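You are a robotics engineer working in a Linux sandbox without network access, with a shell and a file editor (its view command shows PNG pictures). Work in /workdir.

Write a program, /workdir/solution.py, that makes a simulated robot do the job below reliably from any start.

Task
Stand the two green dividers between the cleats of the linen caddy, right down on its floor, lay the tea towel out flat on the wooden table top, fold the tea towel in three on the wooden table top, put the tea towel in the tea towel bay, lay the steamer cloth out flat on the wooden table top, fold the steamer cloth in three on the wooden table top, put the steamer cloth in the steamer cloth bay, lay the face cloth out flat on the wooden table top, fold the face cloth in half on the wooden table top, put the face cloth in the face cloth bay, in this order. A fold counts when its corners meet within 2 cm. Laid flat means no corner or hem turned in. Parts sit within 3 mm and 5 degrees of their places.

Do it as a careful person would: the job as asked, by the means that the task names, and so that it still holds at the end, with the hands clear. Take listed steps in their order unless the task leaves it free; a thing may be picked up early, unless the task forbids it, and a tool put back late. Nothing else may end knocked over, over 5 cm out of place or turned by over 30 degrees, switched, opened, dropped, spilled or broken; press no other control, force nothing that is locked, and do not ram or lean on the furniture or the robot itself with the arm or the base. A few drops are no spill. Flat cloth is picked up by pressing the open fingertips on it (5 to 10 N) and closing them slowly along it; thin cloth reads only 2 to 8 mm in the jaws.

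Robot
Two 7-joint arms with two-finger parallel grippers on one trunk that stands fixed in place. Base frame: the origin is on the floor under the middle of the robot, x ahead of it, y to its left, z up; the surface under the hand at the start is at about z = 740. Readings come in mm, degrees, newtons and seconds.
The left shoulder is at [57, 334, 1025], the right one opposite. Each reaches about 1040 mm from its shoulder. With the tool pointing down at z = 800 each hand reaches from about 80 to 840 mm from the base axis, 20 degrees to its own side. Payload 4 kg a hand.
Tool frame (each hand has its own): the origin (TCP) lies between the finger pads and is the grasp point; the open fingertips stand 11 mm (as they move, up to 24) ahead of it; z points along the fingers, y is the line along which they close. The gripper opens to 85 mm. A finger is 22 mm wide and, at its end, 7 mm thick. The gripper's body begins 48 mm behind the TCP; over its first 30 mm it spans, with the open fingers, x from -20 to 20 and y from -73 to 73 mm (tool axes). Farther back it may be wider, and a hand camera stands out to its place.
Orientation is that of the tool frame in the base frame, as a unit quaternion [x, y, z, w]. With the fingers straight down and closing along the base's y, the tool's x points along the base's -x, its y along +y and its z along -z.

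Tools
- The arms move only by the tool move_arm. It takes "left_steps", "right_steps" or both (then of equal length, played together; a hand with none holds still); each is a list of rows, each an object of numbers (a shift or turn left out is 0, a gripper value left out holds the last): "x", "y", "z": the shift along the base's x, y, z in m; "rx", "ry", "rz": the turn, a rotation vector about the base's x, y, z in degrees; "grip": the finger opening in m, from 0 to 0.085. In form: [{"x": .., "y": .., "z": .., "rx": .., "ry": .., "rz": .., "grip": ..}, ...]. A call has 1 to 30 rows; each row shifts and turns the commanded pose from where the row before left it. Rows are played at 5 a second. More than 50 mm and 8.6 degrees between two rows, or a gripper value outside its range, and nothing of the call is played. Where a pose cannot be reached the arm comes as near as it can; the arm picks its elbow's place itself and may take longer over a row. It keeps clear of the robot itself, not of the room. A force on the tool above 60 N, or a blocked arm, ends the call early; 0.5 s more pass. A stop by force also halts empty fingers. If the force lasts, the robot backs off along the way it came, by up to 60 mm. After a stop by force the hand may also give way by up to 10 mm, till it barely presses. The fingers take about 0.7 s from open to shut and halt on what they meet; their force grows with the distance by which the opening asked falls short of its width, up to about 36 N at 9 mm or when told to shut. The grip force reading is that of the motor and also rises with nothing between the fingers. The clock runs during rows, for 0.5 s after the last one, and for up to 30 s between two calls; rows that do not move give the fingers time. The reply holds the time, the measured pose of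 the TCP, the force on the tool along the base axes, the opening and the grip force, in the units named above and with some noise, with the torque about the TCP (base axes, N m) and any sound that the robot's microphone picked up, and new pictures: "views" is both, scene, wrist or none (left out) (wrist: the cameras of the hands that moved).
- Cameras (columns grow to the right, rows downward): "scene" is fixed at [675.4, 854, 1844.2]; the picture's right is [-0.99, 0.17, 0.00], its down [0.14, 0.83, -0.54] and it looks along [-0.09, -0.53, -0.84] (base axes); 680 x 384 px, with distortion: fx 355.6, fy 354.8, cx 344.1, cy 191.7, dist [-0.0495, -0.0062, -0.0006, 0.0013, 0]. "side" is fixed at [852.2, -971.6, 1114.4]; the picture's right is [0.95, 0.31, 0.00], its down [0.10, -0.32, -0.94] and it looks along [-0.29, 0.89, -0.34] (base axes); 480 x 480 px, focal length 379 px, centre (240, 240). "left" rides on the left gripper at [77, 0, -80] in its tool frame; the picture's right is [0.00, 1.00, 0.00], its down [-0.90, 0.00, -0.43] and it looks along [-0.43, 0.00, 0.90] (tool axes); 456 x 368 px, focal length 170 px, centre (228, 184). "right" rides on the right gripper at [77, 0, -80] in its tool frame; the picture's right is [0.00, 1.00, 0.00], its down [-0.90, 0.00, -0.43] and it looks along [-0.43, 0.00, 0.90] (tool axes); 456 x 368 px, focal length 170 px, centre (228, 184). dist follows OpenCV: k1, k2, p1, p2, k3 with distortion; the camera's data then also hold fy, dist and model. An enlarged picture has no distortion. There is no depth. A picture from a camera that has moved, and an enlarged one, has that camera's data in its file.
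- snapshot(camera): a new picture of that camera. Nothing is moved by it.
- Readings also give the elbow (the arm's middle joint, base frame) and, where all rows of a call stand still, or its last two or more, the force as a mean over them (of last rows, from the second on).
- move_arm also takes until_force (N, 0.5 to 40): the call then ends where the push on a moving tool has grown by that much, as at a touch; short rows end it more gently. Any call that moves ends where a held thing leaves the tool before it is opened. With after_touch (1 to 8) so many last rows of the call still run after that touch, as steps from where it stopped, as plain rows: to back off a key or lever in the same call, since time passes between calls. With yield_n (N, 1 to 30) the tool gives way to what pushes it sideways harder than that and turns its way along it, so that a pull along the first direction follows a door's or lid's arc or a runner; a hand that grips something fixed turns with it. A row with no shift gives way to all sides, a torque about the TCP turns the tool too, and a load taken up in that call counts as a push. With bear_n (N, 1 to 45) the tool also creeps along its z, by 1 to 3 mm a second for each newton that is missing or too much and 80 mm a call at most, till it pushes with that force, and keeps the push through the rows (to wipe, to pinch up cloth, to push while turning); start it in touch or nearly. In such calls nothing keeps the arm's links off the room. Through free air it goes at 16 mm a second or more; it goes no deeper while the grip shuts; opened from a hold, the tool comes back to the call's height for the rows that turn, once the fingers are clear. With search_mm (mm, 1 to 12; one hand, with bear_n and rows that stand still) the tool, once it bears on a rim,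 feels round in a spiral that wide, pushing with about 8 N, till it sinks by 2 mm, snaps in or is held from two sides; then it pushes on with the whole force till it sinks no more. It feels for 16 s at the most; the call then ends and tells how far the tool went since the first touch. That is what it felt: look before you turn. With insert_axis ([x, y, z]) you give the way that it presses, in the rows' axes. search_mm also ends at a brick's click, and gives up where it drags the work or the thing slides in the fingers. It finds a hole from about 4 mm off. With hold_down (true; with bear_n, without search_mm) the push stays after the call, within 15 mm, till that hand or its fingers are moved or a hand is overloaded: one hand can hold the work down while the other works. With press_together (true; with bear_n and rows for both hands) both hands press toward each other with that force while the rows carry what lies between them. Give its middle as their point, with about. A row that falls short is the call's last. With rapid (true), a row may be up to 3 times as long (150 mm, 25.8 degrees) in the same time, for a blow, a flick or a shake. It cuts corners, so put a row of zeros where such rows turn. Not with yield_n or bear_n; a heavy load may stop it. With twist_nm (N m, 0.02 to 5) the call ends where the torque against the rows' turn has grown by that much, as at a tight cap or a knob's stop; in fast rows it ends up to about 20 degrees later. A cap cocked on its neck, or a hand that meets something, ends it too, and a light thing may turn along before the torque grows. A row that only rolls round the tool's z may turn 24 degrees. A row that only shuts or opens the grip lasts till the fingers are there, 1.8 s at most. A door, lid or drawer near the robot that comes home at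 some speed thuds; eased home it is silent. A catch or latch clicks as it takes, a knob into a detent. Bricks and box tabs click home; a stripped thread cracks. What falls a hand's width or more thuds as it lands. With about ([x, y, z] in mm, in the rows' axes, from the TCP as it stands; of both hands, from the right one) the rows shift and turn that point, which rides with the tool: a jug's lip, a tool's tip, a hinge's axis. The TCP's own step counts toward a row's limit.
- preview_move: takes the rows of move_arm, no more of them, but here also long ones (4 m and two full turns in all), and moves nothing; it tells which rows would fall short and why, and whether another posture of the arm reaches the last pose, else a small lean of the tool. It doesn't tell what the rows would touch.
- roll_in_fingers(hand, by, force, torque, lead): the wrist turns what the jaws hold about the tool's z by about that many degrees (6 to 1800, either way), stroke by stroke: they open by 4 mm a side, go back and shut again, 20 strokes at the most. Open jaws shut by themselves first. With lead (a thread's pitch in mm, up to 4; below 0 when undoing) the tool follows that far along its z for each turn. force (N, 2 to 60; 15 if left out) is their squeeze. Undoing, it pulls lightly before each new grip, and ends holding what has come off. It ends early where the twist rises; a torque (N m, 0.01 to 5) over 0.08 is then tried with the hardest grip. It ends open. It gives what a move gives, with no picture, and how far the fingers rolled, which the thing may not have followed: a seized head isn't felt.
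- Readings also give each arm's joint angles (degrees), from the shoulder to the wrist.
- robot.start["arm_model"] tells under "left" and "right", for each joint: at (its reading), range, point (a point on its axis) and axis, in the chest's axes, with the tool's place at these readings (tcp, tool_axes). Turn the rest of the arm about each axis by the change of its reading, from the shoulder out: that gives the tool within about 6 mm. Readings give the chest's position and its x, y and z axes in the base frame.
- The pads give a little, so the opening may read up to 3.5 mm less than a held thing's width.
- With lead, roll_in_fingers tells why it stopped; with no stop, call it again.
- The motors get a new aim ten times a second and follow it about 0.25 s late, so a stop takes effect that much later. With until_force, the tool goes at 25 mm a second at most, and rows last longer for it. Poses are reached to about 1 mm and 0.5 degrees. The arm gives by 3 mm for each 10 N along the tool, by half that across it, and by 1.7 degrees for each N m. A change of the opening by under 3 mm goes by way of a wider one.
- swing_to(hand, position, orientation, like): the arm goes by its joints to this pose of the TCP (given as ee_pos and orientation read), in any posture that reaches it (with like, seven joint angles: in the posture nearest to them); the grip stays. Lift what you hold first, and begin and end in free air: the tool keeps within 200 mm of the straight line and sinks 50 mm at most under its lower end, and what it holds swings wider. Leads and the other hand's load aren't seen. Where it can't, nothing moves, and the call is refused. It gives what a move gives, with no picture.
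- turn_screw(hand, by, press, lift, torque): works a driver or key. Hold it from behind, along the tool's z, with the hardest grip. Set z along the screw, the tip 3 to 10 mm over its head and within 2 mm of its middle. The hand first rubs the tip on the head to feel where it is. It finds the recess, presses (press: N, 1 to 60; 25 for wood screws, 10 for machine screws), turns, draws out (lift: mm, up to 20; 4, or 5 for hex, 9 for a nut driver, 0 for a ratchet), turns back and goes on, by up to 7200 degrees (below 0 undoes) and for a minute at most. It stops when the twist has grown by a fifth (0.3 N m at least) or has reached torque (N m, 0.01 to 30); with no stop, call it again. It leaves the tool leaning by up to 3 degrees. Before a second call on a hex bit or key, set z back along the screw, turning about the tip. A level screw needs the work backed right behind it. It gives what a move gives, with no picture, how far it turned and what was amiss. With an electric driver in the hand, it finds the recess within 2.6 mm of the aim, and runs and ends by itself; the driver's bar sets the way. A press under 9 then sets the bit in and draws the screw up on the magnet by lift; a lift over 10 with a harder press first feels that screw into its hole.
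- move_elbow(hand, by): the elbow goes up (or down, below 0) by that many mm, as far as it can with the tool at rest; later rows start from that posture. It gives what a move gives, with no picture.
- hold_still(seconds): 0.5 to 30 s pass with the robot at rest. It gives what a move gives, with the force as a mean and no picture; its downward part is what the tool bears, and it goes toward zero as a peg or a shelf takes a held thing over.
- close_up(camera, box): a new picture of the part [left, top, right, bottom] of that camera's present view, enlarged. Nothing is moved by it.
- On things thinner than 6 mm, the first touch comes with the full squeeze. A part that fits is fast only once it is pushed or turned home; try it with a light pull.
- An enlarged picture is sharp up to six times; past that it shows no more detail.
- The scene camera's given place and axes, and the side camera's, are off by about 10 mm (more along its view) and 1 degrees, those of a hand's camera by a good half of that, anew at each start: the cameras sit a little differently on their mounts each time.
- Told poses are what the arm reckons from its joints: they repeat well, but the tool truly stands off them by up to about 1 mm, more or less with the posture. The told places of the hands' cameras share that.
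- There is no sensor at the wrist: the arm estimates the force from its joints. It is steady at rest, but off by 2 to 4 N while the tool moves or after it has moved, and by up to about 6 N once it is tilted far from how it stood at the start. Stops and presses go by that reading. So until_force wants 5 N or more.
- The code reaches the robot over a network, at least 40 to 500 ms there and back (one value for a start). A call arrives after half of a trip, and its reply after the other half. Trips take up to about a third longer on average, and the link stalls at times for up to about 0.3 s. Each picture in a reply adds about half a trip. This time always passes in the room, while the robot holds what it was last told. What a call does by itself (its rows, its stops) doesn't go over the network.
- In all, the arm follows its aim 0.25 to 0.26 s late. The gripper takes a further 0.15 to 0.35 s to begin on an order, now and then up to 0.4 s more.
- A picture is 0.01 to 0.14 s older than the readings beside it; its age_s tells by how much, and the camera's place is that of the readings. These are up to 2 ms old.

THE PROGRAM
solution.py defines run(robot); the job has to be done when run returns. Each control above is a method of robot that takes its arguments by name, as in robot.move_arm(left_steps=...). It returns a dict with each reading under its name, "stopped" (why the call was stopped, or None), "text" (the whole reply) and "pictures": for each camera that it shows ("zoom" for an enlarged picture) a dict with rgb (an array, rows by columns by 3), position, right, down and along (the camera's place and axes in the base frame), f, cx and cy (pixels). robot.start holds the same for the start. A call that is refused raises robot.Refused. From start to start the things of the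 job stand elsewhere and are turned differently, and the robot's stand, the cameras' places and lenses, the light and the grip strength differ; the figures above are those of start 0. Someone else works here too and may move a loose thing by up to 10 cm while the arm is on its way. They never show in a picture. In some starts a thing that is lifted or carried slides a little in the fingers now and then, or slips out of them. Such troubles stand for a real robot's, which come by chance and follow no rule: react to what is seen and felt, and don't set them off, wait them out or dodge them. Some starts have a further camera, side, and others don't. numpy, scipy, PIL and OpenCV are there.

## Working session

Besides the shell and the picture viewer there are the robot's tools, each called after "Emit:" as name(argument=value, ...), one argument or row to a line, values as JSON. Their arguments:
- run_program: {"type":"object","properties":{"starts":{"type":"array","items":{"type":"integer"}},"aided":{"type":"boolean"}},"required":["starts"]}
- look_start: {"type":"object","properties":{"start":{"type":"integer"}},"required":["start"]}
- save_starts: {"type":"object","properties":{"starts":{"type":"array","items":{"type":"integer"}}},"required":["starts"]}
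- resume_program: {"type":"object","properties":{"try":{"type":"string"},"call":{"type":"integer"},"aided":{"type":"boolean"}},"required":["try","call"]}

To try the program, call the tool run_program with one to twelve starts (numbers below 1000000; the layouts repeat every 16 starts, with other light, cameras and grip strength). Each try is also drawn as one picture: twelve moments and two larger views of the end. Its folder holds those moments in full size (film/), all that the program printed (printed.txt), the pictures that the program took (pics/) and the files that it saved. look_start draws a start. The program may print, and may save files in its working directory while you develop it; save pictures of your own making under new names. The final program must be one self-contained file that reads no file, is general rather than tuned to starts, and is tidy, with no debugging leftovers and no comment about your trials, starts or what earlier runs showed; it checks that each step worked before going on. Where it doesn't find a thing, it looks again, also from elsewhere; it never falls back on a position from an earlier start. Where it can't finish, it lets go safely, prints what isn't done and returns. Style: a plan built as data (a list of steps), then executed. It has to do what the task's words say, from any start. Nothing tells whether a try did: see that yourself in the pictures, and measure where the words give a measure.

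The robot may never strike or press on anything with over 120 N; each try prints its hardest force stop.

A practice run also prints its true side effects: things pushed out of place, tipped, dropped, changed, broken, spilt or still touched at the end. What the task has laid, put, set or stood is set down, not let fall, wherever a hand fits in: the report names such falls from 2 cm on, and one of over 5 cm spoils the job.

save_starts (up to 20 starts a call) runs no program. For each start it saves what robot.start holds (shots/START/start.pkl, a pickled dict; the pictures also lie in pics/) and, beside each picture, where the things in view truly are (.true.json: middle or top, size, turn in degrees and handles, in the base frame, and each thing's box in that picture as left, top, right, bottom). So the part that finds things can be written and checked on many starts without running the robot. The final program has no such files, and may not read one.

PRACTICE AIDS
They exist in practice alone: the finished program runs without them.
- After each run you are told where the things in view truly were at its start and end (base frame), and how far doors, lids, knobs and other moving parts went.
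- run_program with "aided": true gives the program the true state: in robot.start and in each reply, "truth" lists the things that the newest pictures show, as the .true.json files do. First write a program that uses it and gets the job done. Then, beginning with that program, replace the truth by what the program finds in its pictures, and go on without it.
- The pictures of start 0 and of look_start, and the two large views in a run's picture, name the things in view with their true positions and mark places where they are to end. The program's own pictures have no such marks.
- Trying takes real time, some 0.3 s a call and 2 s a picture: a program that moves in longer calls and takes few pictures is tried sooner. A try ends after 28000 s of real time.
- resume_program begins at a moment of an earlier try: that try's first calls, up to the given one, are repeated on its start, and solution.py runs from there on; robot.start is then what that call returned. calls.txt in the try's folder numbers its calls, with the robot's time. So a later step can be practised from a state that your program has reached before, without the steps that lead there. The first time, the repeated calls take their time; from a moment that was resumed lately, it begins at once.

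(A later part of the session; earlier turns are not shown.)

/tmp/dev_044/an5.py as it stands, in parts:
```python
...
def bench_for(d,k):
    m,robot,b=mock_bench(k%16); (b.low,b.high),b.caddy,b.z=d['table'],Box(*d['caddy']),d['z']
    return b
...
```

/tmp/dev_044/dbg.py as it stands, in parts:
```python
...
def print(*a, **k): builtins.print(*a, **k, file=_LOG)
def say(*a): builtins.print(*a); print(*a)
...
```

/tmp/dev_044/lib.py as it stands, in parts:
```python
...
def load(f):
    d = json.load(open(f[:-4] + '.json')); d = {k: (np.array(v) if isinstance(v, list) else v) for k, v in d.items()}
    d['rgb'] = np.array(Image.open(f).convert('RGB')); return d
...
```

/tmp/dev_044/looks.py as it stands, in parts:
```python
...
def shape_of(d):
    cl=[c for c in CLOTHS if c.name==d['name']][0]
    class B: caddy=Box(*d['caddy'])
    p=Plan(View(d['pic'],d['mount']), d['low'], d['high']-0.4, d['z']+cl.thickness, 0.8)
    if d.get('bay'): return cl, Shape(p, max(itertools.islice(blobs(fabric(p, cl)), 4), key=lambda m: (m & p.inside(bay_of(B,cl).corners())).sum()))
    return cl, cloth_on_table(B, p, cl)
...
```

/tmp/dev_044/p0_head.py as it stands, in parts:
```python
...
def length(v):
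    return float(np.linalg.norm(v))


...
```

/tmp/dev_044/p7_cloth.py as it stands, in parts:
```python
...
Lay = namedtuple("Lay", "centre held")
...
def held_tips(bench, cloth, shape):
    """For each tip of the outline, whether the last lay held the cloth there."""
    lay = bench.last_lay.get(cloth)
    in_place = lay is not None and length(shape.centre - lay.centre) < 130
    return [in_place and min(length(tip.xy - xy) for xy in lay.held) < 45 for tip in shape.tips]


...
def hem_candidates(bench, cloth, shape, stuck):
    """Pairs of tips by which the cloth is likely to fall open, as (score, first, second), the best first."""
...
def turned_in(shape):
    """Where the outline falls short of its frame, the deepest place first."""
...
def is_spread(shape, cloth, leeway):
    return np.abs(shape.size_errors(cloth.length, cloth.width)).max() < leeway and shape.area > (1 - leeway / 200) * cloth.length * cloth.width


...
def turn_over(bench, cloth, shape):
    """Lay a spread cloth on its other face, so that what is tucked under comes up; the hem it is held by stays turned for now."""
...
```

View /tmp/m.png

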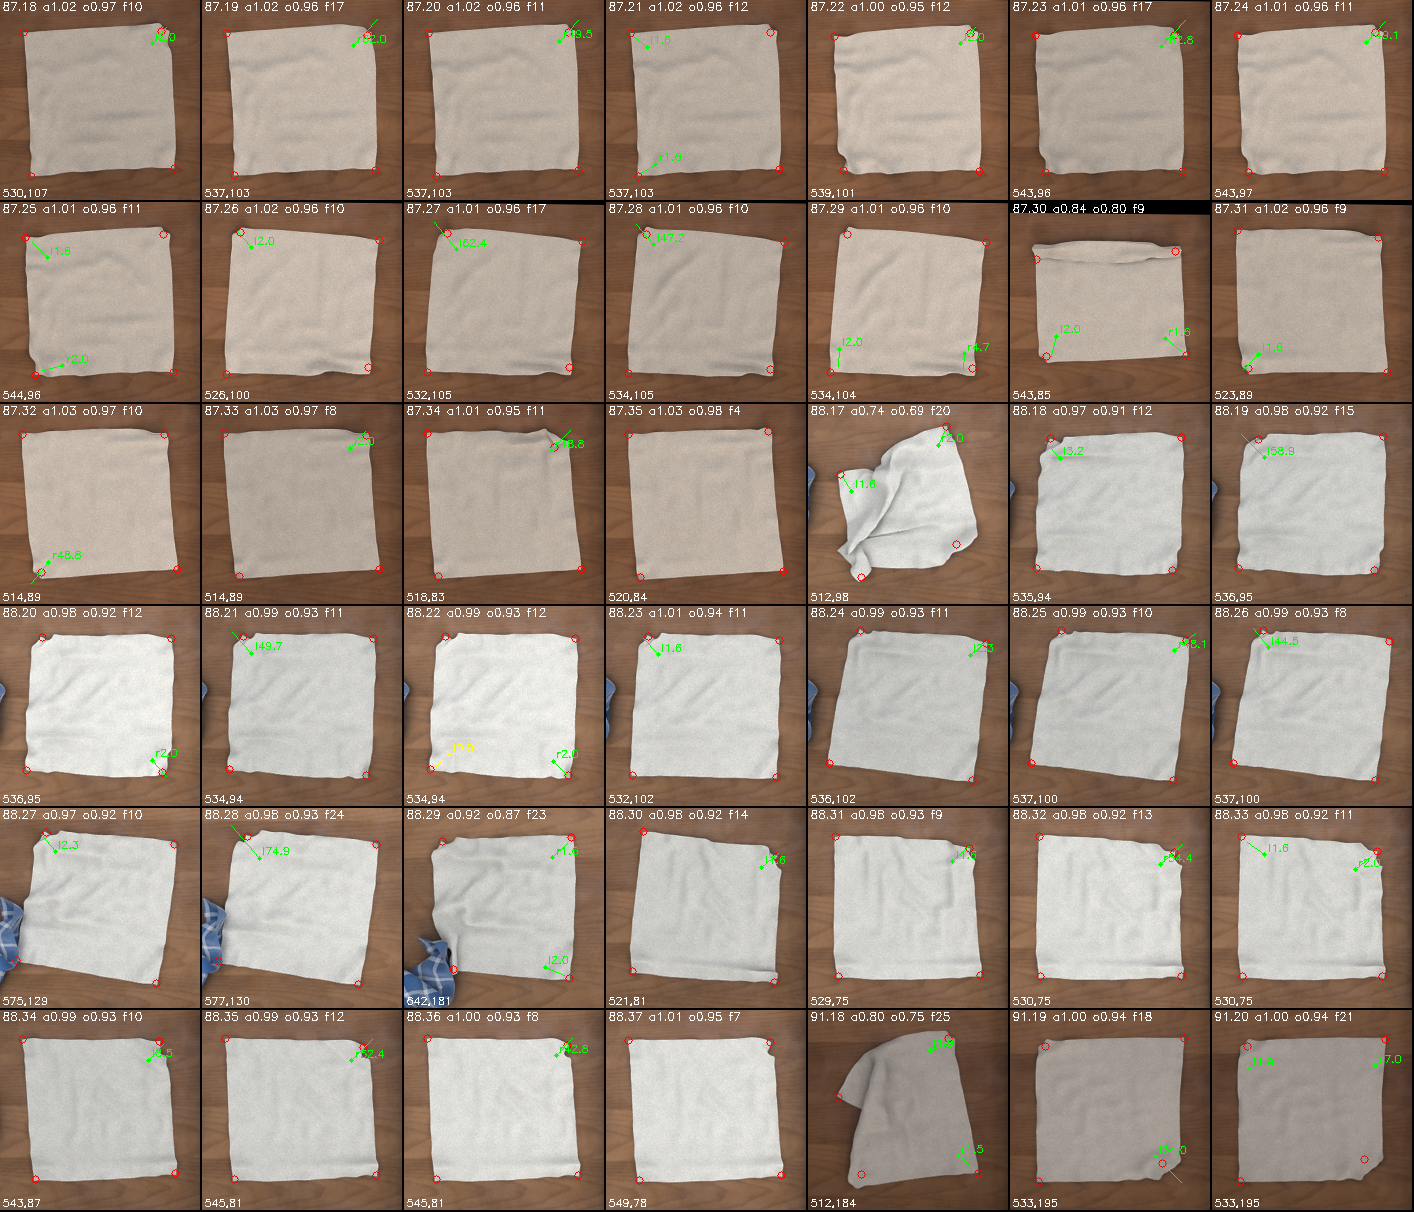

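```bash
cd /workdir; cat > dev/variants.py <<'E'
import sys,glob,re,ast,collections,numpy as np
R=collections.defaultdict(list)
for run in sys.argv[1:]:
  for f in sorted(glob.glob('/workdir/runs/%s_start*/log.txt'%run)):
    L=open(f).read().split('\n'); name=None
    for l in L:
        if l.startswith('LOOK'): name=l.split()[3][:3]; op=float(re.search(r'open ([\d.]+)',l).group(1)) if ' open ' in l else 0
        m=re.match(r'OPEN (hang_by_\w+) (\[.*\]) (\(.*\))',l)
        if m:
            v=ast.literal_eval(m.group(3))
            for o in ast.literal_eval(m.group(2)): R[(name if name=='fac' else 'thin',v[:3],min(v[3],1))].append(o)
for k in sorted(R):
    o=np.array(R[k]); lim=3.25 if k[0]=='fac' else 1.3
    print(k,len(o),'empty %d thin %d'%((o<=.5).sum(),((o>.5)&(o<lim)).sum()),'miss %.2f'%(o<lim).mean(),'thick %.2f'%(o>(6.7 if k[0]=='fac' else 3)).mean())
E
python3 dev/variants.py 044; cat dev/mends.py | head -30; python3 dev/mends.py 044 | tail -70
```

```text
('fac', (6, 48, 9), 0) 20 empty 1 thin 0 miss 0.05 thick 0.35
('fac', (6, 48, 9), 1) 6 empty 0 thin 0 miss 0.00 thick 0.67
('fac', (11, 48, 12), 0) 21 empty 0 thin 1 miss 0.05 thick 0.67
('fac', (11, 48, 12), 1) 4 empty 0 thin 1 miss 0.25 thick 0.50
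('fac', (11, 52, 9), 0) 25 empty 0 thin 1 miss 0.04 thick 0.60
('fac', (11, 52, 9), 1) 1 empty 0 thin 0 miss 0.00 thick 0.00
('thin', (6, 30, 9), 0) 54 empty 8 thin 3 miss 0.20 thick 0.13
('thin', (6, 30, 9), 1) 23 empty 2 thin 2 miss 0.17 thick 0.26
('thin', (9, 33, 9), 0) 80 empty 9 thin 3 miss 0.15 thick 0.19
('thin', (9, 33, 9), 1) 16 empty 1 thin 0 miss 0.06 thick 0.25
('thin', (13, 37, 9), 0) 61 empty 4 thin 1 miss 0.08 thick 0.15
('thin', (13, 37, 9), 1) 30 empty 1 thin 0 miss 0.03 thick 0.17
exec(open('/workdir/dev/looks.py').read().split("if __name__")[0])
rows=[]
for run in sys.argv[1:]:
  for f in sorted(glob.glob('/workdir/runs/%s_start*/looks.pkl'%run)):
    D=pickle.load(open(f,'rb')); k=f.split('start')[1].split('/')[0]
    for i,d in enumerate(D[:-1]):
        if d.get('op') in('pinch_out','stroke_out','roll_out') and d['acts'] and d['truth']:
            cl,s0=shape_of(d); _,s1=shape_of(D[i+1]); f0=turned_in(s0)[0]; f1=min(turned_in(s1),key=lambda q:length(q.xy-f0.xy))
            c=[min(e['truth']['own_corners'],key=lambda c:length(V(*c[:2])-f0.xy)) for e in (d,D[i+1])]
            rows.append('%s %s %s/%s.%-2d %s %2d->%2d corner in %3d z%+d -> %3d z%+d'%(d['op'][:3],cl.name[:3],run,k,i,'C' if f0.corner else 'h',f0.depth,f1.depth,(V(*c[0][:2])-f0.xy)@f0.inward,c[0][2]-740,(V(*c[1][:2])-f0.xy)@f0.inward,c[1][2]-740))
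print('\n'.join(sorted(rows)))
pin fac 044/86.4  C 17->24 corner in  54 z+3 ->  50 z+4
pin ste 044/87.18 C 10->17 corner in  20 z+1 ->  13 z+1
pin ste 044/87.22 C 12->17 corner in  21 z+1 ->  15 z+1
pin ste 044/87.26 C 10->17 corner in  15 z+1 ->  14 z+1
pin ste 044/87.31 C  9->10 corner in  16 z+5 ->  13 z+7
pin ste 044/87.33 C  8->11 corner in  11 z+13 ->  37 z+6
pin ste 044/88.18 C 12->15 corner in  10 z+4 ->  17 z+13
pin ste 044/88.20 C 12-> 6 corner in  18 z+10 ->  10 z+13
pin ste 044/88.23 C 11-> 8 corner in  12 z+10 ->  12 z+7
pin ste 044/88.24 C 11->10 corner in  11 z+5 ->   9 z+12
pin ste 044/88.27 C 10->24 corner in  11 z+9 ->  13 z+10
pin ste 044/88.30 C 14-> 9 corner in  15 z+11 ->   7 z+3
pin ste 044/88.31 C  9->13 corner in   9 z+3 ->  10 z+6
pin ste 044/88.34 C 10->12 corner in   9 z+6 ->  10 z+12
pin ste 044/88.5  C 14-> 9 corner in  25 z+1 ->  -1 z+1
pin ste 044/88.6  C  9-> 9 corner in   8 z+1 ->   0 z+3
pin ste 044/89.24 C 11-> 5 corner in  11 z+1 ->   1 z+7
pin ste 044/91.22 C  8->13 corner in  15 z+22 ->  11 z+21
pin ste 044/91.25 C  9->14 corner in  17 z+1 ->  15 z+1
pin ste 044/91.29 C 10->14 corner in  18 z+1 ->  14 z+1
pin ste 044/91.33 C  9->15 corner in  14 z+1 ->  13 z+1
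pin ste 044/91.6  C 12-> 5 corner in  10 z+1 ->  -4 z+5
pin tea 044/84.24 C 16->11 corner in  27 z+14 ->  22 z+18
pin tea 044/84.25 C 11->11 corner in  24 z+18 ->  29 z+15
pin tea 044/84.27 C  9-> 4 corner in  20 z+23 ->   8 z+13
pin tea 044/87.7  C 10-> 4 corner in   7 z+1 ->   0 z+1
pin tea 044/89.13 C 14-> 4 corner in  14 z+2 ->   1 z+4
pin tea 044/89.14 C  8-> 3 corner in   6 z+1 ->   0 z+1
pin tea 044/90.19 C  9->15 corner in  18 z+7 ->  14 z+15
str fac 044/86.5  C 24->17 corner in  56 z+4 -> -17 z+3
str fac 044/86.6  C 23->-4 corner in  56 z+3 -> -12 z+3
str ste 044/82.29 C 21-> 7 corner in  36 z+0 ->  -8 z+1
str ste 044/82.30 C 18->15 corner in  37 z+1 ->  27 z+1
str ste 044/87.19 C 17->11 corner in  25 z+1 ->  22 z+1
str ste 044/87.20 C 11->12 corner in  20 z+1 ->  20 z+1
str ste 044/87.23 C 17->11 corner in  24 z+1 ->  23 z+1
str ste 044/87.24 C 11->11 corner in  20 z+1 ->  19 z+1
str ste 044/87.27 C 17->10 corner in  23 z+1 ->  19 z+1
str ste 044/87.28 C 10->10 corner in  18 z+1 ->  18 z+1
str ste 044/87.32 C 10-> 4 corner in  19 z+7 ->   9 z+10
str ste 044/87.34 C 11-> 0 corner in  34 z+6 ->  -1 z+17
str ste 044/88.19 C 15->11 corner in  21 z+13 ->  11 z+10
str ste 044/88.21 C 11->12 corner in  12 z+10 ->  12 z+10
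str ste 044/88.25 C 10-> 7 corner in  13 z+12 ->  13 z+12
str ste 044/88.26 C  8->10 corner in   8 z+7 -> -45 z+9
str ste 044/88.28 C 24-> 1 corner in  26 z+10 -> -56 z+10
str ste 044/88.32 C 13->11 corner in  13 z+6 ->  12 z+7
str ste 044/88.35 C 12-> 8 corner in  14 z+12 ->   9 z+9
str ste 044/88.36 C  8-> 7 corner in   9 z+9 ->   0 z+7
str ste 044/88.4  C 20->14 corner in  35 z+1 ->  26 z+1
str ste 044/88.7  C  9-> 6 corner in   7 z+3 ->   4 z+1
str ste 044/91.19 C 18->21 corner in  41 z+1 ->  45 z+1
str ste 044/91.21 C 25-> 8 corner in  49 z+8 ->  18 z+22
str ste 044/91.23 C 13-> 4 corner in  19 z+21 ->  11 z+19
str ste 044/91.26 C 14->10 corner in  21 z+1 ->  22 z+1
str ste 044/91.27 C 10-> 9 corner in  19 z+1 ->  18 z+1
str ste 044/91.30 C 14->10 corner in  20 z+1 ->  20 z+1
str ste 044/91.31 C 10-> 9 corner in  17 z+1 ->  17 z+1
str ste 044/91.34 C 15->10 corner in  20 z+1 ->  21 z+1
str ste 044/91.35 C 10->10 corner in  19 z+1 ->  19 z+1
str tea 044/84.22 C 19->17 corner in  31 z+1 ->  35 z+1
str tea 044/84.26 C 11->-1 corner in  26 z+15 ->   4 z+15
str tea 044/84.5  C 30->17 corner in  54 z+1 ->  38 z+1
str tea 044/84.6  h 18->16 corner in  47 z+1 ->  37 z+1
str tea 044/90.20 C 15-> 5 corner in  25 z+15 ->  12 z+13
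```

```bash
cd /workdir; S=200 H=230 python3 dev/looks.py 7 044/80:0-22 044/90:1-19; cp /tmp/m.png /tmp/m2.png
```

```text
(no output)
```

View /tmp/m2.png

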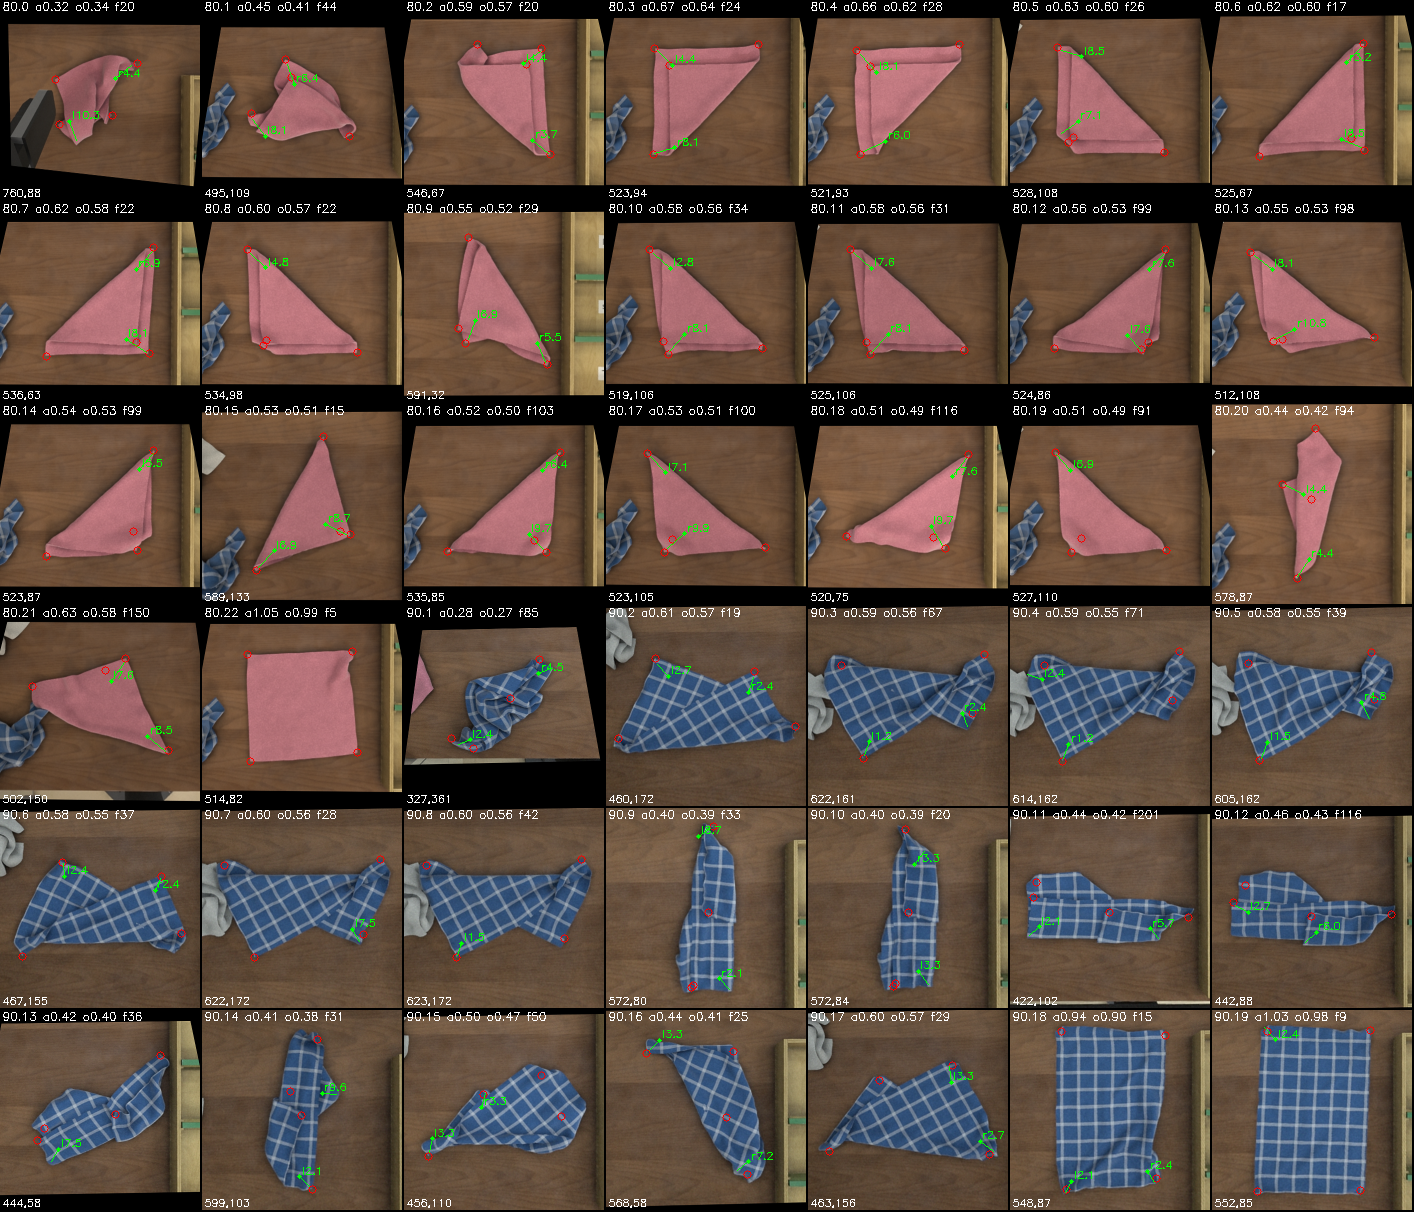

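```bash
cd /workdir; cat > /tmp/q.py <<'E'
exec(open('/workdir/dev/an5.py').read().split("if __name__=='__main__':\n  for f")[0])
D=pickle.load(open('/workdir/runs/044_start90/looks.pkl','rb'))
for i in (2,3,4,5,6,7):
    d=D[i]; cl,s=shape_of(d); b=bench_for(d,90); b.last_lay={cl:Lay(*d['lay'])}
    say(i,'lay',np.round(d['lay'][0]),np.round(s.centre),np.round(d['lay'][1]).tolist(),'tips',[(np.round(t.xy).tolist(),round(t.angle)) for t in s.tips],held_tips(b,cl,s))
    say('   ',[(round(a,1),i,j) for a,i,j in hem_candidates(b,cl,s,i>2)[:5]])
D=pickle.load(open('/workdir/runs/044_start87/looks.pkl','rb'))
has_moved=lambda *a: False
for i in (21,25,29):
    d=D[i]; cl,s=shape_of(d); b=bench_for(d,87); say(i,np.round(s.frame).tolist(),turned_in(s)[0],is_spread(s,cl,20),turn_over(b,cl,s))
E
python3 /tmp/q.py; grep -E "^(LOOK|SPAN|OPEN)" runs/044_start90/log.txt | cut -c1-60 | head -24; cat dev/an6.py | head -40; cat dev/an1.py
```

```text
2 lay [551. 166.] [445. 185.] [[386.0, 379.0], [390.0, -47.0]] tips [([377.0, -11.0], 147), ([386.0, -31.0], 117), ([407.0, -41.0], 95), ([541.0, 62.0], 110), ([569.0, 291.0], 104), ([371.0, 385.0], 103), ([352.0, 355.0], 148)] [True, True, True, False, False, True, True]
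    [(np.float64(7.1), 4, 5), (np.float64(6.7), 3, 4), (np.float64(6.3), 2, 3), (np.float64(5.6), 4, 6), (np.float64(5.3), 2, 4)]
3 lay [539. 165.] [640. 175.] [[745.0, -10.0], [751.0, 371.0]] tips [([567.0, 24.0], 108), ([743.0, -12.0], 101), ([721.0, 30.0], 147), ([736.0, 338.0], 145), ([616.0, 335.0], 148), ([502.0, 266.0], 94)] [False, True, False, True, False, False]
    [(np.float64(6.6), 5, 0), (np.float64(4.0), 3, 5), (np.float64(3.3), 0, 1), (np.float64(3.1), 5, 1), (np.float64(3.0), 0, 2)]
4 lay [539. 165.] [634. 182.] [[745.0, -10.0], [751.0, 371.0]] tips [([582.0, 27.0], 111), ([706.0, -33.0], 146), ([741.0, 5.0], 104), ([728.0, 338.0], 144), ([690.0, 359.0], 139), ([611.0, 339.0], 135), ([489.0, 272.0], 104)] [False, False, True, True, False, False, False]
    [(np.float64(6.1), 4, 6), (np.float64(5.6), 6, 0), (np.float64(3.7), 6, 1), (np.float64(3.3), 3, 6), (np.float64(2.1), 6, 2)]
5 lay [539. 165.] [624. 184.] [[745.0, -10.0], [751.0, 371.0]] tips [([574.0, 28.0], 108), ([704.0, -20.0], 146), ([729.0, 27.0], 105), ([726.0, 329.0], 132), ([662.0, 349.0], 143), ([644.0, 350.0], 132), ([607.0, 336.0], 127), ([480.0, 283.0], 109)] [False, True, True, False, False, False, False, False]
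    [(np.float64(5.1), 7, 0), (np.float64(4.6), 4, 7), (np.float64(4.6), 3, 7), (np.float64(4.6), 5, 7), (np.float64(2.5), 2, 3)]
6 lay [551. 164.] [456. 159.] [[345.0, 366.0], [351.0, -13.0]] tips [([357.0, 334.0], 95), ([362.0, -15.0], 119), ([398.0, -44.0], 143), ([541.0, 15.0], 99), ([577.0, 242.0], 124), ([387.0, 354.0], 139)] [True, True, False, False, False, True]
    [(np.float64(6.4), 3, 4), (np.float64(5.5), 2, 3), (np.float64(4.4), 4, 0), (np.float64(2.9), 1, 3), (np.float64(2.9), 0, 2)]
7 lay [541. 164.] [634. 177.] [[747.0, -20.0], [747.0, 350.0]] tips [([538.0, 38.0], 97), ([704.0, -32.0], 143), ([736.0, -8.0], 108), ([735.0, 346.0], 132), ([726.0, 374.0], 108), ([510.0, 282.0], 101)] [False, False, True, True, True, False]
    [(np.float64(7.4), 5, 0), (np.float64(6.0), 4, 5), (np.float64(5.9), 0, 1), (np.float64(4.8), 0, 2), (np.float64(3.3), 5, 1)]
21 [[418.0, -30.0], [673.0, -22.0], [655.0, 233.0], [405.0, 219.0]] Fault(depth=np.float64(12.010915015738256), xy=array([673.02075 , -21.683083], dtype=float32), inward=array([-0.74294982,  0.66934712]), corner=True) True True
25 [[423.0, -36.0], [678.0, -26.0], [660.0, 229.0], [413.0, 216.0]] Fault(depth=np.float64(11.614136338652711), xy=array([678.1265  , -25.773155], dtype=float32), inward=array([-0.74504747,  0.66701144]), corner=True) True True
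29 [[402.0, -9.0], [643.0, -30.0], [667.0, 223.0], [411.0, 245.0]] Fault(depth=np.float64(10.714725699671634), xy=array([666.59155, 223.11006], dtype=float32), inward=array([-0.7673013 , -0.64128677]), corner=True) True True
LOOK 0 lay_flat face cloth area 0.40 sides [283. 115. 172. 1
OPEN hang_by_tip [3.9] (11, 52, 9, 0)
LOOK 1 lay_flat tea towel area 0.28 sides [141. 294. 168. 27
OPEN hang_by_hem [2.4, 4.5] (6, 30, 9, 0)
SPAN 219 348
LOOK 2 lay_flat tea towel area 0.61 sides [111. 283. 247. 45
OPEN hang_by_hem [2.4, 2.7] (13, 37, 9, 0)
SPAN 189 337
LOOK 3 lay_flat tea towel area 0.59 sides [104. 400. 261. 40
OPEN hang_by_hem [1.2, 2.4] (9, 33, 9, 0)
LOOK 4 lay_flat tea towel area 0.59 sides [162. 375. 255. 36
OPEN hang_by_hem [2.4, 1.2] (6, 30, 9, 1)
LOOK 5 lay_flat tea towel area 0.58 sides [ 99. 392. 267. 35
OPEN hang_by_hem [1.5, 4.8] (6, 30, 9, 2)
SPAN 234 345
LOOK 6 lay_flat tea towel area 0.58 sides [172. 275. 223. 42
OPEN hang_by_hem [2.4, 2.4] (6, 30, 9, 0)
SPAN 210 346
LOOK 7 lay_flat tea towel area 0.60 sides [106. 429. 241. 33
OPEN hang_by_tip [7.5] (9, 33, 9, 0)
LOOK 8 lay_flat tea towel area 0.60 sides [201. 431. 226. 28
OPEN hang_by_tip [1.5] (6, 30, 9, 1)
LOOK 9 lay_flat tea towel area 0.40 sides [366. 105. 394. 12
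OPEN hang_by_hem [2.1, 8.7] (9, 33, 9, 0)
import pickle,numpy as np,collections
R=pickle.load(open('/tmp/R.pkl','rb')); L=np.linalg.norm
S=collections.defaultdict(list)
for r in R:
    if not r['acts'] or not r['nopen'] or r['step'] not in ('lay_flat',None): continue
    acts,op,res=r['acts'][0]
    if op<30 or r['op'] not in (None,'hang_by_tip','hang_by_hem','hang_by_tip_side') or min(res)<0.5 or r['open']>0.88: continue
    if r['op'] is None and r['open']>0.8: continue
    C=r['C'][:,:2]; face=r['name']=='fac'; ks=[]; tags=[]
    for (h,xy,inw),o in zip(acts,res):
        tip=xy-inw*(op+15); d=L(C-tip,axis=1); near=(d<30).sum()
        tags.append('CC' if near>1 else 'C' if d.min()<22 else 'n'); ks.append(d.argmin())
    key='+'.join(sorted(tags))
    if tags==['C','C']: key+=' adj' if (ks[0]-ks[1])%2 else ' diag'
    S[key,r['name']].append((r['open'],r['nopen']))
    S[key,'all'].append((r['open'],r['nopen']))
for k in sorted(S):
    v=np.array(S[k])
    if len(v)>=3: print(k,len(v),'%.2f->%.2f'%tuple(v.mean(0)),'>.65: %.2f >.85: %.2f'%((v[:,1]>.65).mean(),(v[:,1]>.85).mean()))
exec(open('/workdir/dev/looks.py').read().split("if __name__")[0])
R=[]
for run in ('017','018','023','033','038','043'):
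  for f in sorted(glob.glob('/workdir/runs/%s_start*/looks.pkl'%run)):
    D=pickle.load(open(f,'rb')); k=f.split('start')[1].split('/')[0]
    for i,d in enumerate(D):
        if d.get('bay') or not d['truth']: continue
        try: cl,s=shape_of(d)
        except Exception as e: continue
        if s is None: continue
        nxt=D[i+1] if i+1<len(D) and D[i+1]['name']==d['name'] else None
        R.append(dict(id='%s/%s:%d'%(run,k,i),name=d['name'][:3],C=np.array(d['truth']['own_corners']),open=d['truth']['lies_open'],tips=[tuple(t) for t in s.tips],outline=s.outline[::3].astype(np.float32),area=s.area/cl.length/cl.width,
           acts=d['acts'],bite=d.get('bite'),op=d.get('op'),step=d.get('step'),nopen=nxt and nxt['truth'] and nxt['truth']['lies_open'],lay=d.get('lay')))
pickle.dump(R,open('/tmp/R.pkl','wb')); print(len(R))
```

```bash
cd /workdir; cat dev/an8.py | cut -c1-230; cat dev/lib.py; grep -h -B1 -A1 "^SPAN" runs/044_start8{0,1,2,3}/log.txt | grep SPAN | tr '\n' ' '
```

```text
exec(open('/workdir/dev/an7.py').read().split("if __name__")[0])
def pairf(st,i,j):
    s,cl=st['s'],st['cl']; a,b=s.tips[i],s.tips[j]; fa,fb=st['F'][i],st['F'][j]
    chord,run=length(b.xy-a.xy),(b.index-a.index)%len(s.outline)
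    if not(125<chord<cl.length+60 and run<1.9*chord and run<len(s.outline)/2): return None
    off=-(s.stretch_of(a.index,a.index+run)-a.xy)@across(unit(b.xy-a.xy))
    f={'1':1,'out':off.max()/chord,'in':-off.min()/chord,'straight':math.exp(-(np.abs(off).max()/(0.12*chord))**2),'slack':run/chord-1,
       'whole':max(w*math.exp(-((chord-side+6)/16)**2) for side,w in ((cl.width,1),(cl.length,1))),
       'wholerun':max(w*math.exp(-((run-side)/25)**2) for side,w in ((cl.width,1),(cl.length,1))),
       'reach':min(chord/cl.width,1),'long':chord>cl.width+10,'toolong':chord>cl.length+8,'area':fa['area'],'face':fa['face']}
    for k in ('a10','ang','ang2','far','trail','held','heldc','back','sharp','blunt','a40'): f[k]=fa[k]+fb[k]
    f['min10']=min(fa['a10'],fb['a10']); f['bothheld']=fa['held']*fb['held']; f['ht']=fa['held']*fb['trail']+fb['held']*fa['trail']
    f['ht1']=f['ht']*(bool(st['lay']) and not st['lay'].by_hem)
    n=unit(b.xy-a.xy); f['bis']=math.exp(-(wrap(heading(a.inward)-heading(n)-45)/25)**2)+math.exp(-(wrap(heading(b.inward)-heading(n)-135)/25)**2)
    f['depth']=((s.outline-a.xy)@across(n)).max()/cl.length
    return f
PP=[]
for st in ST:
    st['F']=[tipf(st,t) for t in st['s'].tips]; st['P']=[]
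    for i,j in itertools.permutations(range(len(st['F'])),2):
        f=pairf(st,i,j)
        if f:
            adj=bool(st['on'][i] and st['on'][j] and (st['k'][i]-st['k'][j])%2); st['P'].append((f,adj,i,j)); PP.append((f,adj))
def top1(score):
    hit=[max(st['P'],key=lambda p:score(p[0]))[1] for st in ST if any(p[1] for p in st['P'])]
    return np.mean(hit),len(hit)
if __name__=='__main__':
    y=[p[1] for p in PP]; print(len(PP),np.mean(y))
    sel=['1']
    for _ in range(10):
        res=sorted((fit([[p[0][k] for k in sel+[c]] for p in PP],y)[1],c) for c in PP[0][0] if c not in sel); sel.append(res[0][1])
        w,l=fit([[p[0][k] for k in sel] for p in PP],y); print('%.3f'%l,'top1 %.2f/%d'%top1(lambda f:sum(f[k]*x for k,x in zip(sel,w))),dict(zip(sel,w.round(1).tolist())))
    X,Y=[],[]
    for st in ST:
        r=st['r']
        if not r['acts'] or not r['nopen'] or r['op'] not in (None,'hang_by_hem'): continue
        acts,op,res=r['acts'][0]
        if len(acts)<2 or op<30 or min(res)<0.5 or r['open']>0.85: continue
        P=np.array([t.xy for t in st['s'].tips]); ks=[np.linalg.norm(P-(xy-inw*(op+15)),axis=1) for h,xy,inw in acts]
        if max(k.min() for k in ks)>30: continue
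        for f,adj,i,j in st['P']:
            if {i,j}=={k.argmin() for k in ks}: X.append(dict(f,adj=adj)); Y.append(r['nopen']); break
    print(len(X)); Y=np.array(Y)
    for start in (['1','area'],['1','area','adj']):
      sel=list(start)
      for _ in range(7):
        def ls(sel):
            A=np.array([[f[k] for k in sel] for f in X],float); w=np.linalg.lstsq(A,Y,rcond=None)[0]; return (A@w-Y).std(),w
        sel.append(min((ls(sel+[c])[0],c) for c in X[0] if c not in sel and c!='adj')[1]); e,w=ls(sel)
      print('%.3f'%e,dict(zip(sel,w.round(2).tolist())))
import pickle, json, glob, os, sys
from PIL import Image
for _f in sorted(glob.glob('/workdir/dev/p[0-9]*_*.py')): exec(compile(open(_f).read(), _f, 'exec'))
def load(f):
    d = json.load(open(f[:-4] + '.json')); d = {k: (np.array(v) if isinstance(v, list) else v) for k, v in d.items()}
    d['rgb'] = np.array(Image.open(f).convert('RGB')); return d
def show(ims, cols=3, out='/tmp/m.png', flip=False):
    ims = [np.stack([i] * 3, -1) if i.ndim == 2 else i for i in ims]
    ims = [np.clip(i, 0, 255).astype(np.uint8) if i.dtype != bool else i.astype(np.uint8) * 255 for i in ims]
    if flip: ims = [i[::-1, ::-1] for i in ims]
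    h = max(i.shape[0] for i in ims) + 2; w = max(i.shape[1] for i in ims) + 2; cols = min(cols, len(ims))
    W = np.zeros((h * ((len(ims) + cols - 1) // cols), w * cols, 3), np.uint8)
    for k, i in enumerate(ims): W[k // cols * h:k // cols * h + i.shape[0], k % cols * w:k % cols * w + i.shape[1]] = i
    Image.fromarray(W).save(out)
def V(*a): return np.array(a, float)
SPAN 145 180 SPAN 137 141 SPAN 177 180 SPAN 160 177 SPAN 148 152 SPAN 161 176 SPAN 153 156 SPAN 156 170 SPAN 159 179 SPAN 147 149 SPAN 133 136 SPAN 149 161 SPAN 146 171 SPAN 124 136 SPAN 149 179 SPAN 154 172 SPAN 269 330 SPAN 298 342 SPAN 193 207 SPAN 156 161 SPAN 195 206 SPAN 142 206 SPAN 136 170 SPAN 170 174 SPAN 202 211 SPAN 178 203 SPAN 180 195 SPAN 185 204 SPAN 172 178 SPAN 161 171 SPAN 167 183 SPAN 137 164 SPAN 130 133 SPAN 164 175 SPAN 195 300 SPAN 168 184 SPAN 131 207 SPAN 182 192 
```

```bash
cd /workdir; cat dev/an7.py | cut -c1-200; cat > dev/an10.py <<'E'
exec(open('/workdir/dev/looks.py').read().split("if __name__")[0])
import re
rows=[]
for run in sys.argv[1:]:
  for f in sorted(glob.glob('/workdir/runs/%s_start*/looks.pkl'%run)):
    D=pickle.load(open(f,'rb')); k=f.split('start')[1].split('/')[0]
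    spans={}; i=None
    for l in open(f.replace('looks.pkl','log.txt')):
        if l.startswith('LOOK'): i=int(l.split()[1])
        if l.startswith('SPAN'): spans[i]=tuple(map(int,l.split()[1:]))
    for i,d in enumerate(D[:-1]):
        if d.get('op')!='hang_by_hem' or i not in spans or D[i+1]['name']!=d['name']: continue
        acts,op,res=d['acts'][0]; C=np.array(d['truth']['own_corners'])[:,:2]; tags=[];ks=[]
        for (h,xy,inw) in acts:
            tip=xy-inw*(op+d['bite'][-1]); dd=np.linalg.norm(C-tip,axis=1); tags.append('CC' if (dd<30).sum()>1 else 'C' if dd.min()<24 else 'n'); ks.append(dd.argmin())
        key='+'.join(sorted(tags))+(' adj' if (ks[0]-ks[1])%2 else ' diag')*(tags==['C','C'])
        lay=d['lay']; nh=sum(min(length(xy-inw*(op+12)-q) for q in lay[1])<45 for h,xy,inw in acts) if lay else -1
        rows.append((d['name'][:3],key,k,i,nh,spans[i],res,d['truth']['lies_open'],D[i+1]['truth']['lies_open']))
for r in sorted(rows): print('%s %-9s %s.%-2d held %2d span %s %s %.2f->%.2f'%r)
E
python3 dev/an10.py 044 | awk '$NF!~/^0\.9.*->/'
```

```text
exec(open('/workdir/dev/lib.py').read())
from scipy.optimize import minimize
R=pickle.load(open('/tmp/R.pkl','rb')); CL={c.name[:3]:c for c in CLOTHS}
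class S_:
    def __init__(s,r):
        o=r['outline'].astype(float); n=len(o)*3; t=np.arange(n)/3; ring=np.vstack([o,o[:1]])
        s.outline=np.transpose([np.interp(t,np.arange(len(ring)),ring[:,k]) for k in (0,1)]); s.tips=[Tip(*t) for t in r['tips']]
        m=cv2.moments(np.float32(o)); s.centre=V(m['m10'],m['m01'])/m['m00']; s.area=m['m00']
    stretch_of=Shape.stretch_of
def fit(X,y,l2=0.3,w0=None):
    X=np.array(X,float); y=np.array(y,float)
    f=lambda w:(np.logaddexp(0,X@w).sum()-y@(X@w)+l2*w@w/2, X.T@(1/(1+np.exp(-X@w))-y)+l2*w)
    w=minimize(f,np.zeros(X.shape[1]),jac=True).x; z=X@w
    return w,(np.logaddexp(0,z)-y*z).mean()
ST=[]
for r in R:
    if r['open']>0.93 or r['step'] not in ('lay_flat',None) or len(r['tips'])<2: continue
    s=S_(r); C=r['C'][:,:2]; P=np.array([t.xy for t in s.tips]); d=np.linalg.norm(P[:,None]-C,axis=-1)
    lay=r['lay'] and len(r['lay'])==4 and Lay(*r['lay'])
    if lay and length(s.centre-lay.centre)>130: lay=None
    ST.append(dict(r=r,s=s,cl=CL[r['name']],k=d.argmin(1),on=(d.min(1)<16)&((d<32).sum(1)==1),lay=lay or None))
def tipf(st,t):
    s,cl,lay=st['s'],st['cl'],st['lay']; f={}
    f['1']=1; f['ang']=math.exp(-((t.angle-88)/17)**2); f['ang2']=math.exp(-((t.angle-80)/35)**2); f['blunt']=(t.angle>120); f['sharp']=t.angle<55
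    n=len(s.outline)
    for R_ in (10,40,70):
        a,b=s.outline[(t.index+R_)%n]-t.xy,s.outline[(t.index-R_)%n]-t.xy; A=(heading(b)-heading(a))%360
        f['a%d'%R_]=math.exp(-((A-(100 if R_==10 else 90))/15)**2)
        if R_==10: f['round']=(A-t.angle)/30
    f['far']=length(t.xy-s.centre)/cl.width
    f['face']=cl.thickness>3; f['area']=s.area/cl.length/cl.width
    f['trail']=f['held']=f['heldc']=f['back']=0
    if lay:
        held=np.array(lay.held); P=np.array([u.xy for u in s.tips]); dist=np.linalg.norm(P[:,None]-held,axis=-1)
        me=np.linalg.norm(held-t.xy,axis=1)
        if dist.min(0).max()<50:
            way=unit(held.mean(0)-lay.centre); back=(held.mean(0)-P)@way
            f['back']=((held.mean(0)-t.xy)@way/back.max()).clip(0,1)**2
            f['trail']=float(np.allclose(P[back.argmax()],t.xy))
            f['held']=float(me.min()<50); f['heldc']=float(any(np.allclose(P[k],t.xy) and c for k,c in zip(dist.argmin(0),lay.corners)))
    return f
if __name__=='__main__':
    F=[tipf(st,t) for st in ST for t in st['s'].tips]; y=np.concatenate([st['on'] for st in ST]); print(len(ST),len(F),y.mean(),np.mean([st['lay'] is not None for st in ST]))
    sel=['1']
    for _ in range(9):
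        res=sorted((fit([[f[k] for k in sel+[c]] for f in F],y)[1],c) for c in F[0] if c not in sel); sel.append(res[0][1])
        w,l=fit([[f[k] for k in sel] for f in F],y); print('%.3f'%l,dict(zip(sel,w.round(1).tolist())))
fac C+C adj   80.1  held  0 span (137, 141) [6.4, 8.1] 0.41->0.57
fac C+C adj   80.2  held  1 span (177, 180) [3.7, 4.4] 0.57->0.64
fac C+C adj   80.4  held  1 span (160, 177) [8.1, 6.0] 0.62->0.60
fac C+C adj   80.7  held  1 span (161, 176) [8.1, 6.9] 0.58->0.57
fac C+C adj   80.9  held  0 span (153, 156) [6.9, 5.5] 0.52->0.56
fac C+C adj   80.11 held  1 span (156, 170) [7.6, 8.1] 0.56->0.53
fac C+C adj   80.13 held  1 span (147, 149) [8.1, 10.8] 0.53->0.53
fac C+C adj   80.16 held  1 span (149, 161) [9.7, 6.4] 0.50->0.51
fac C+C adj   80.17 held  1 span (146, 171) [7.1, 9.9] 0.51->0.49
fac C+C adj   80.18 held  1 span (124, 136) [9.7, 7.6] 0.49->0.49
fac C+C adj   80.20 held  0 span (149, 179) [4.4, 4.4] 0.42->0.58
fac C+C adj   80.21 held  1 span (154, 172) [8.5, 7.6] 0.58->0.99
fac C+C adj   83.1  held  1 span (137, 164) [10.5, 6.3] 0.53->0.57
fac C+C adj   83.2  held  0 span (130, 133) [6.3, 7.7] 0.57->0.79
fac C+C adj   83.3  held  1 span (164, 175) [5.9, 6.3] 0.79->1.00
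fac C+C adj   86.3  held  0 span (119, 174) [4.5, 4.8] 0.42->0.94
fac C+C adj   89.1  held  0 span (125, 127) [8.0, 7.2] 0.34->0.76
fac C+C adj   89.2  held  1 span (183, 183) [7.6, 4.0] 0.76->0.99
fac C+CC      80.12 held  1 span (159, 179) [7.6, 7.6] 0.53->0.53
fac C+CC      80.15 held  0 span (133, 136) [6.9, 8.7] 0.51->0.50
fac C+n       80.0  held -1 span (145, 180) [10.3, 4.4] 0.34->0.41
fac C+n       80.5  held  1 span (148, 152) [8.5, 7.1] 0.60->0.60
fac C+n       86.16 held  0 span (86, 98) [6.4, 3.5] 0.36->0.90
ste C+C adj   81.14 held  0 span (156, 161) [2.0, 2.8] 0.79->0.98
ste C+C adj   81.20 held  2 span (195, 206) [2.8, 2.0] 0.32->0.55
ste C+C adj   81.22 held  0 span (142, 206) [2.0, 8.4] 0.57->0.54
ste C+C adj   82.4  held  0 span (170, 174) [2.0, 2.0] 0.80->0.98
ste C+C adj   82.10 held  0 span (202, 211) [1.7, 1.7] 0.35->0.70
ste C+C adj   82.12 held  1 span (178, 203) [2.0, 1.7] 0.71->0.95
ste C+C adj   82.18 held  1 span (180, 195) [2.4, 2.0] 0.36->0.65
ste C+C adj   82.19 held  0 span (185, 204) [1.7, 2.4] 0.65->0.96
ste C+C adj   82.25 held  1 span (172, 178) [2.7, 2.0] 0.32->0.58
ste C+C adj   82.27 held  0 span (161, 171) [2.0, 4.4] 0.58->0.56
ste C+C adj   82.28 held  0 span (167, 183) [2.4, 2.0] 0.56->0.91
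ste C+C adj   85.5  held  0 span (162, 170) [2.1, 2.4] 0.88->0.96
ste C+C adj   85.11 held  0 span (203, 213) [5.2, 2.8] 0.32->0.60
ste C+C adj   85.13 held  0 span (199, 209) [1.8, 1.8] 0.61->0.97
ste C+C adj   85.20 held  0 span (210, 212) [2.1, 2.8] 0.32->0.36
ste C+C adj   85.21 held  0 span (195, 206) [2.1, 1.8] 0.36->0.66
ste C+C adj   85.23 held  0 span (176, 182) [2.1, 2.1] 0.65->0.96
ste C+C adj   87.17 held  0 span (144, 179) [2.3, 2.0] 0.53->0.97
ste C+C adj   87.30 held  0 span (190, 203) [2.0, 1.6] 0.80->0.96
ste C+C adj   88.3  held  0 span (184, 189) [1.6, 2.0] 0.88->0.95
ste C+C adj   88.17 held  0 span (173, 205) [2.0, 1.6] 0.69->0.91
ste C+C adj   88.29 held  0 span (192, 205) [2.0, 1.6] 0.87->0.92
ste C+C adj   89.23 held  0 span (179, 188) [2.0, 1.6] 0.89->0.95
ste C+C adj   89.30 held  0 span (206, 215) [2.0, 3.2] 0.33->0.61
ste C+C adj   89.31 held  0 span (175, 189) [1.6, 2.0] 0.61->0.96
ste C+C adj   91.4  held  0 span (124, 170) [1.9, 1.5] 0.39->0.88
ste C+C adj   91.5  held  0 span (171, 175) [1.9, 8.1] 0.88->0.95
ste C+C adj   91.18 held  1 span (191, 200) [1.5, 1.9] 0.75->0.94
ste C+C adj   91.24 held  0 span (175, 184) [1.9, 1.5] 0.82->0.97
ste C+n       85.3  held  0 span (164, 183) [2.4, 2.4] 0.48->0.90
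ste C+n       87.15 held  1 span (196, 207) [2.0, 1.6] 0.47->0.52
ste C+n       88.2  held  1 span (174, 198) [1.6, 1.6] 0.52->0.88
ste C+n       88.16 held  1 span (108, 160) [2.3, 2.0] 0.43->0.69
ste C+n       89.21 held  0 span (131, 157) [2.0, 2.0] 0.64->0.89
ste C+n       91.14 held  1 span (175, 212) [1.5, 1.9] 0.43->0.64
ste C+n       91.16 held  0 span (132, 161) [3.0, 1.9] 0.62->0.74
ste CC+n      88.15 held  0 span (100, 169) [2.3, 8.8] 0.28->0.43
tea C+C adj   81.4  held  1 span (298, 342) [2.4, 2.4] 0.61->0.91
tea C+C adj   83.11 held  0 span (168, 184) [2.4, 2.1] 0.60->0.96
tea C+C adj   83.21 held  0 span (182, 192) [2.1, 3.1] 0.66->0.98
tea C+C adj   84.15 held  1 span (290, 316) [1.9, 2.9] 0.61->0.62
tea C+C adj   84.19 held  1 span (317, 343) [1.6, 3.2] 0.75->0.90
tea C+C adj   84.28 held  0 span (188, 201) [1.9, 1.9] 0.89->0.97
tea C+C adj   86.26 held  1 span (161, 178) [2.4, 8.8] 0.54->0.94
tea C+C adj   87.5  held  0 span (286, 318) [2.3, 3.5] 0.61->0.77
tea C+C adj   87.6  held  1 span (182, 181) [5.5, 2.3] 0.77->0.95
tea C+C adj   89.11 held  0 span (304, 318) [2.4, 2.0] 0.71->0.92
tea C+C adj   90.15 held  1 span (135, 157) [3.3, 3.3] 0.47->0.41
tea C+C adj   90.17 held  1 span (151, 163) [2.7, 3.3] 0.57->0.90
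tea C+C diag  84.13 held  0 span (270, 286) [2.6, 6.7] 0.58->0.61
tea C+C diag  86.24 held -1 span (202, 338) [1.9, 5.1] 0.24->0.54
tea C+C diag  87.1  held -1 span (263, 345) [4.3, 2.0] 0.26->0.61
tea C+C diag  90.2  held  0 span (189, 337) [2.4, 2.7] 0.57->0.56
tea C+C diag  90.6  held  0 span (210, 346) [2.4, 2.4] 0.55->0.56
tea C+n       81.3  held  1 span (269, 330) [7.2, 2.0] 0.44->0.61
tea C+n       83.10 held  0 span (195, 300) [8.0, 2.4] 0.36->0.60
tea C+n       84.1  held -1 span (211, 324) [2.6, 3.2] 0.25->0.38
tea C+n       84.2  held  1 span (318, 336) [2.9, 7.7] 0.38->0.41
tea C+n       84.3  held  0 span (285, 341) [2.6, 2.6] 0.41->0.58
tea C+n       84.4  held  1 span (133, 146) [1.9, 9.0] 0.58->0.92
tea C+n       84.9  held  0 span (298, 342) [1.6, 2.9] 0.43->0.41
tea C+n       84.17 held  1 span (174, 198) [3.5, 1.6] 0.61->0.75
tea C+n       86.32 held  0 span (179, 206) [2.9, 2.9] 0.21->0.58
tea C+n       89.8  held -1 span (132, 156) [2.4, 6.4] 0.25->0.54
tea C+n       90.1  held -1 span (219, 348) [2.4, 4.5] 0.27->0.57
tea C+n       90.5  held  0 span (234, 345) [1.5, 4.8] 0.55->0.55
tea C+n       90.12 held  0 span (163, 170) [2.7, 6.0] 0.43->0.40
tea C+n       90.14 held  0 span (200, 303) [2.1, 9.6] 0.38->0.47
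tea C+n       90.16 held  1 span (345, 345) [3.3, 7.2] 0.41->0.57
tea n+n       83.18 held  0 span (131, 207) [6.3, 2.1] 0.22->0.67
tea n+n       84.10 held  0 span (300, 341) [2.9, 8.0] 0.41->0.59
tea n+n       89.9  held  0 span (218, 307) [7.6, 2.0] 0.54->0.69
tea n+n       90.10 held  0 span (245, 260) [3.3, 3.3] 0.39->0.42
tea n+n       90.11 held  2 span (256, 267) [2.1, 5.7] 0.42->0.43
```

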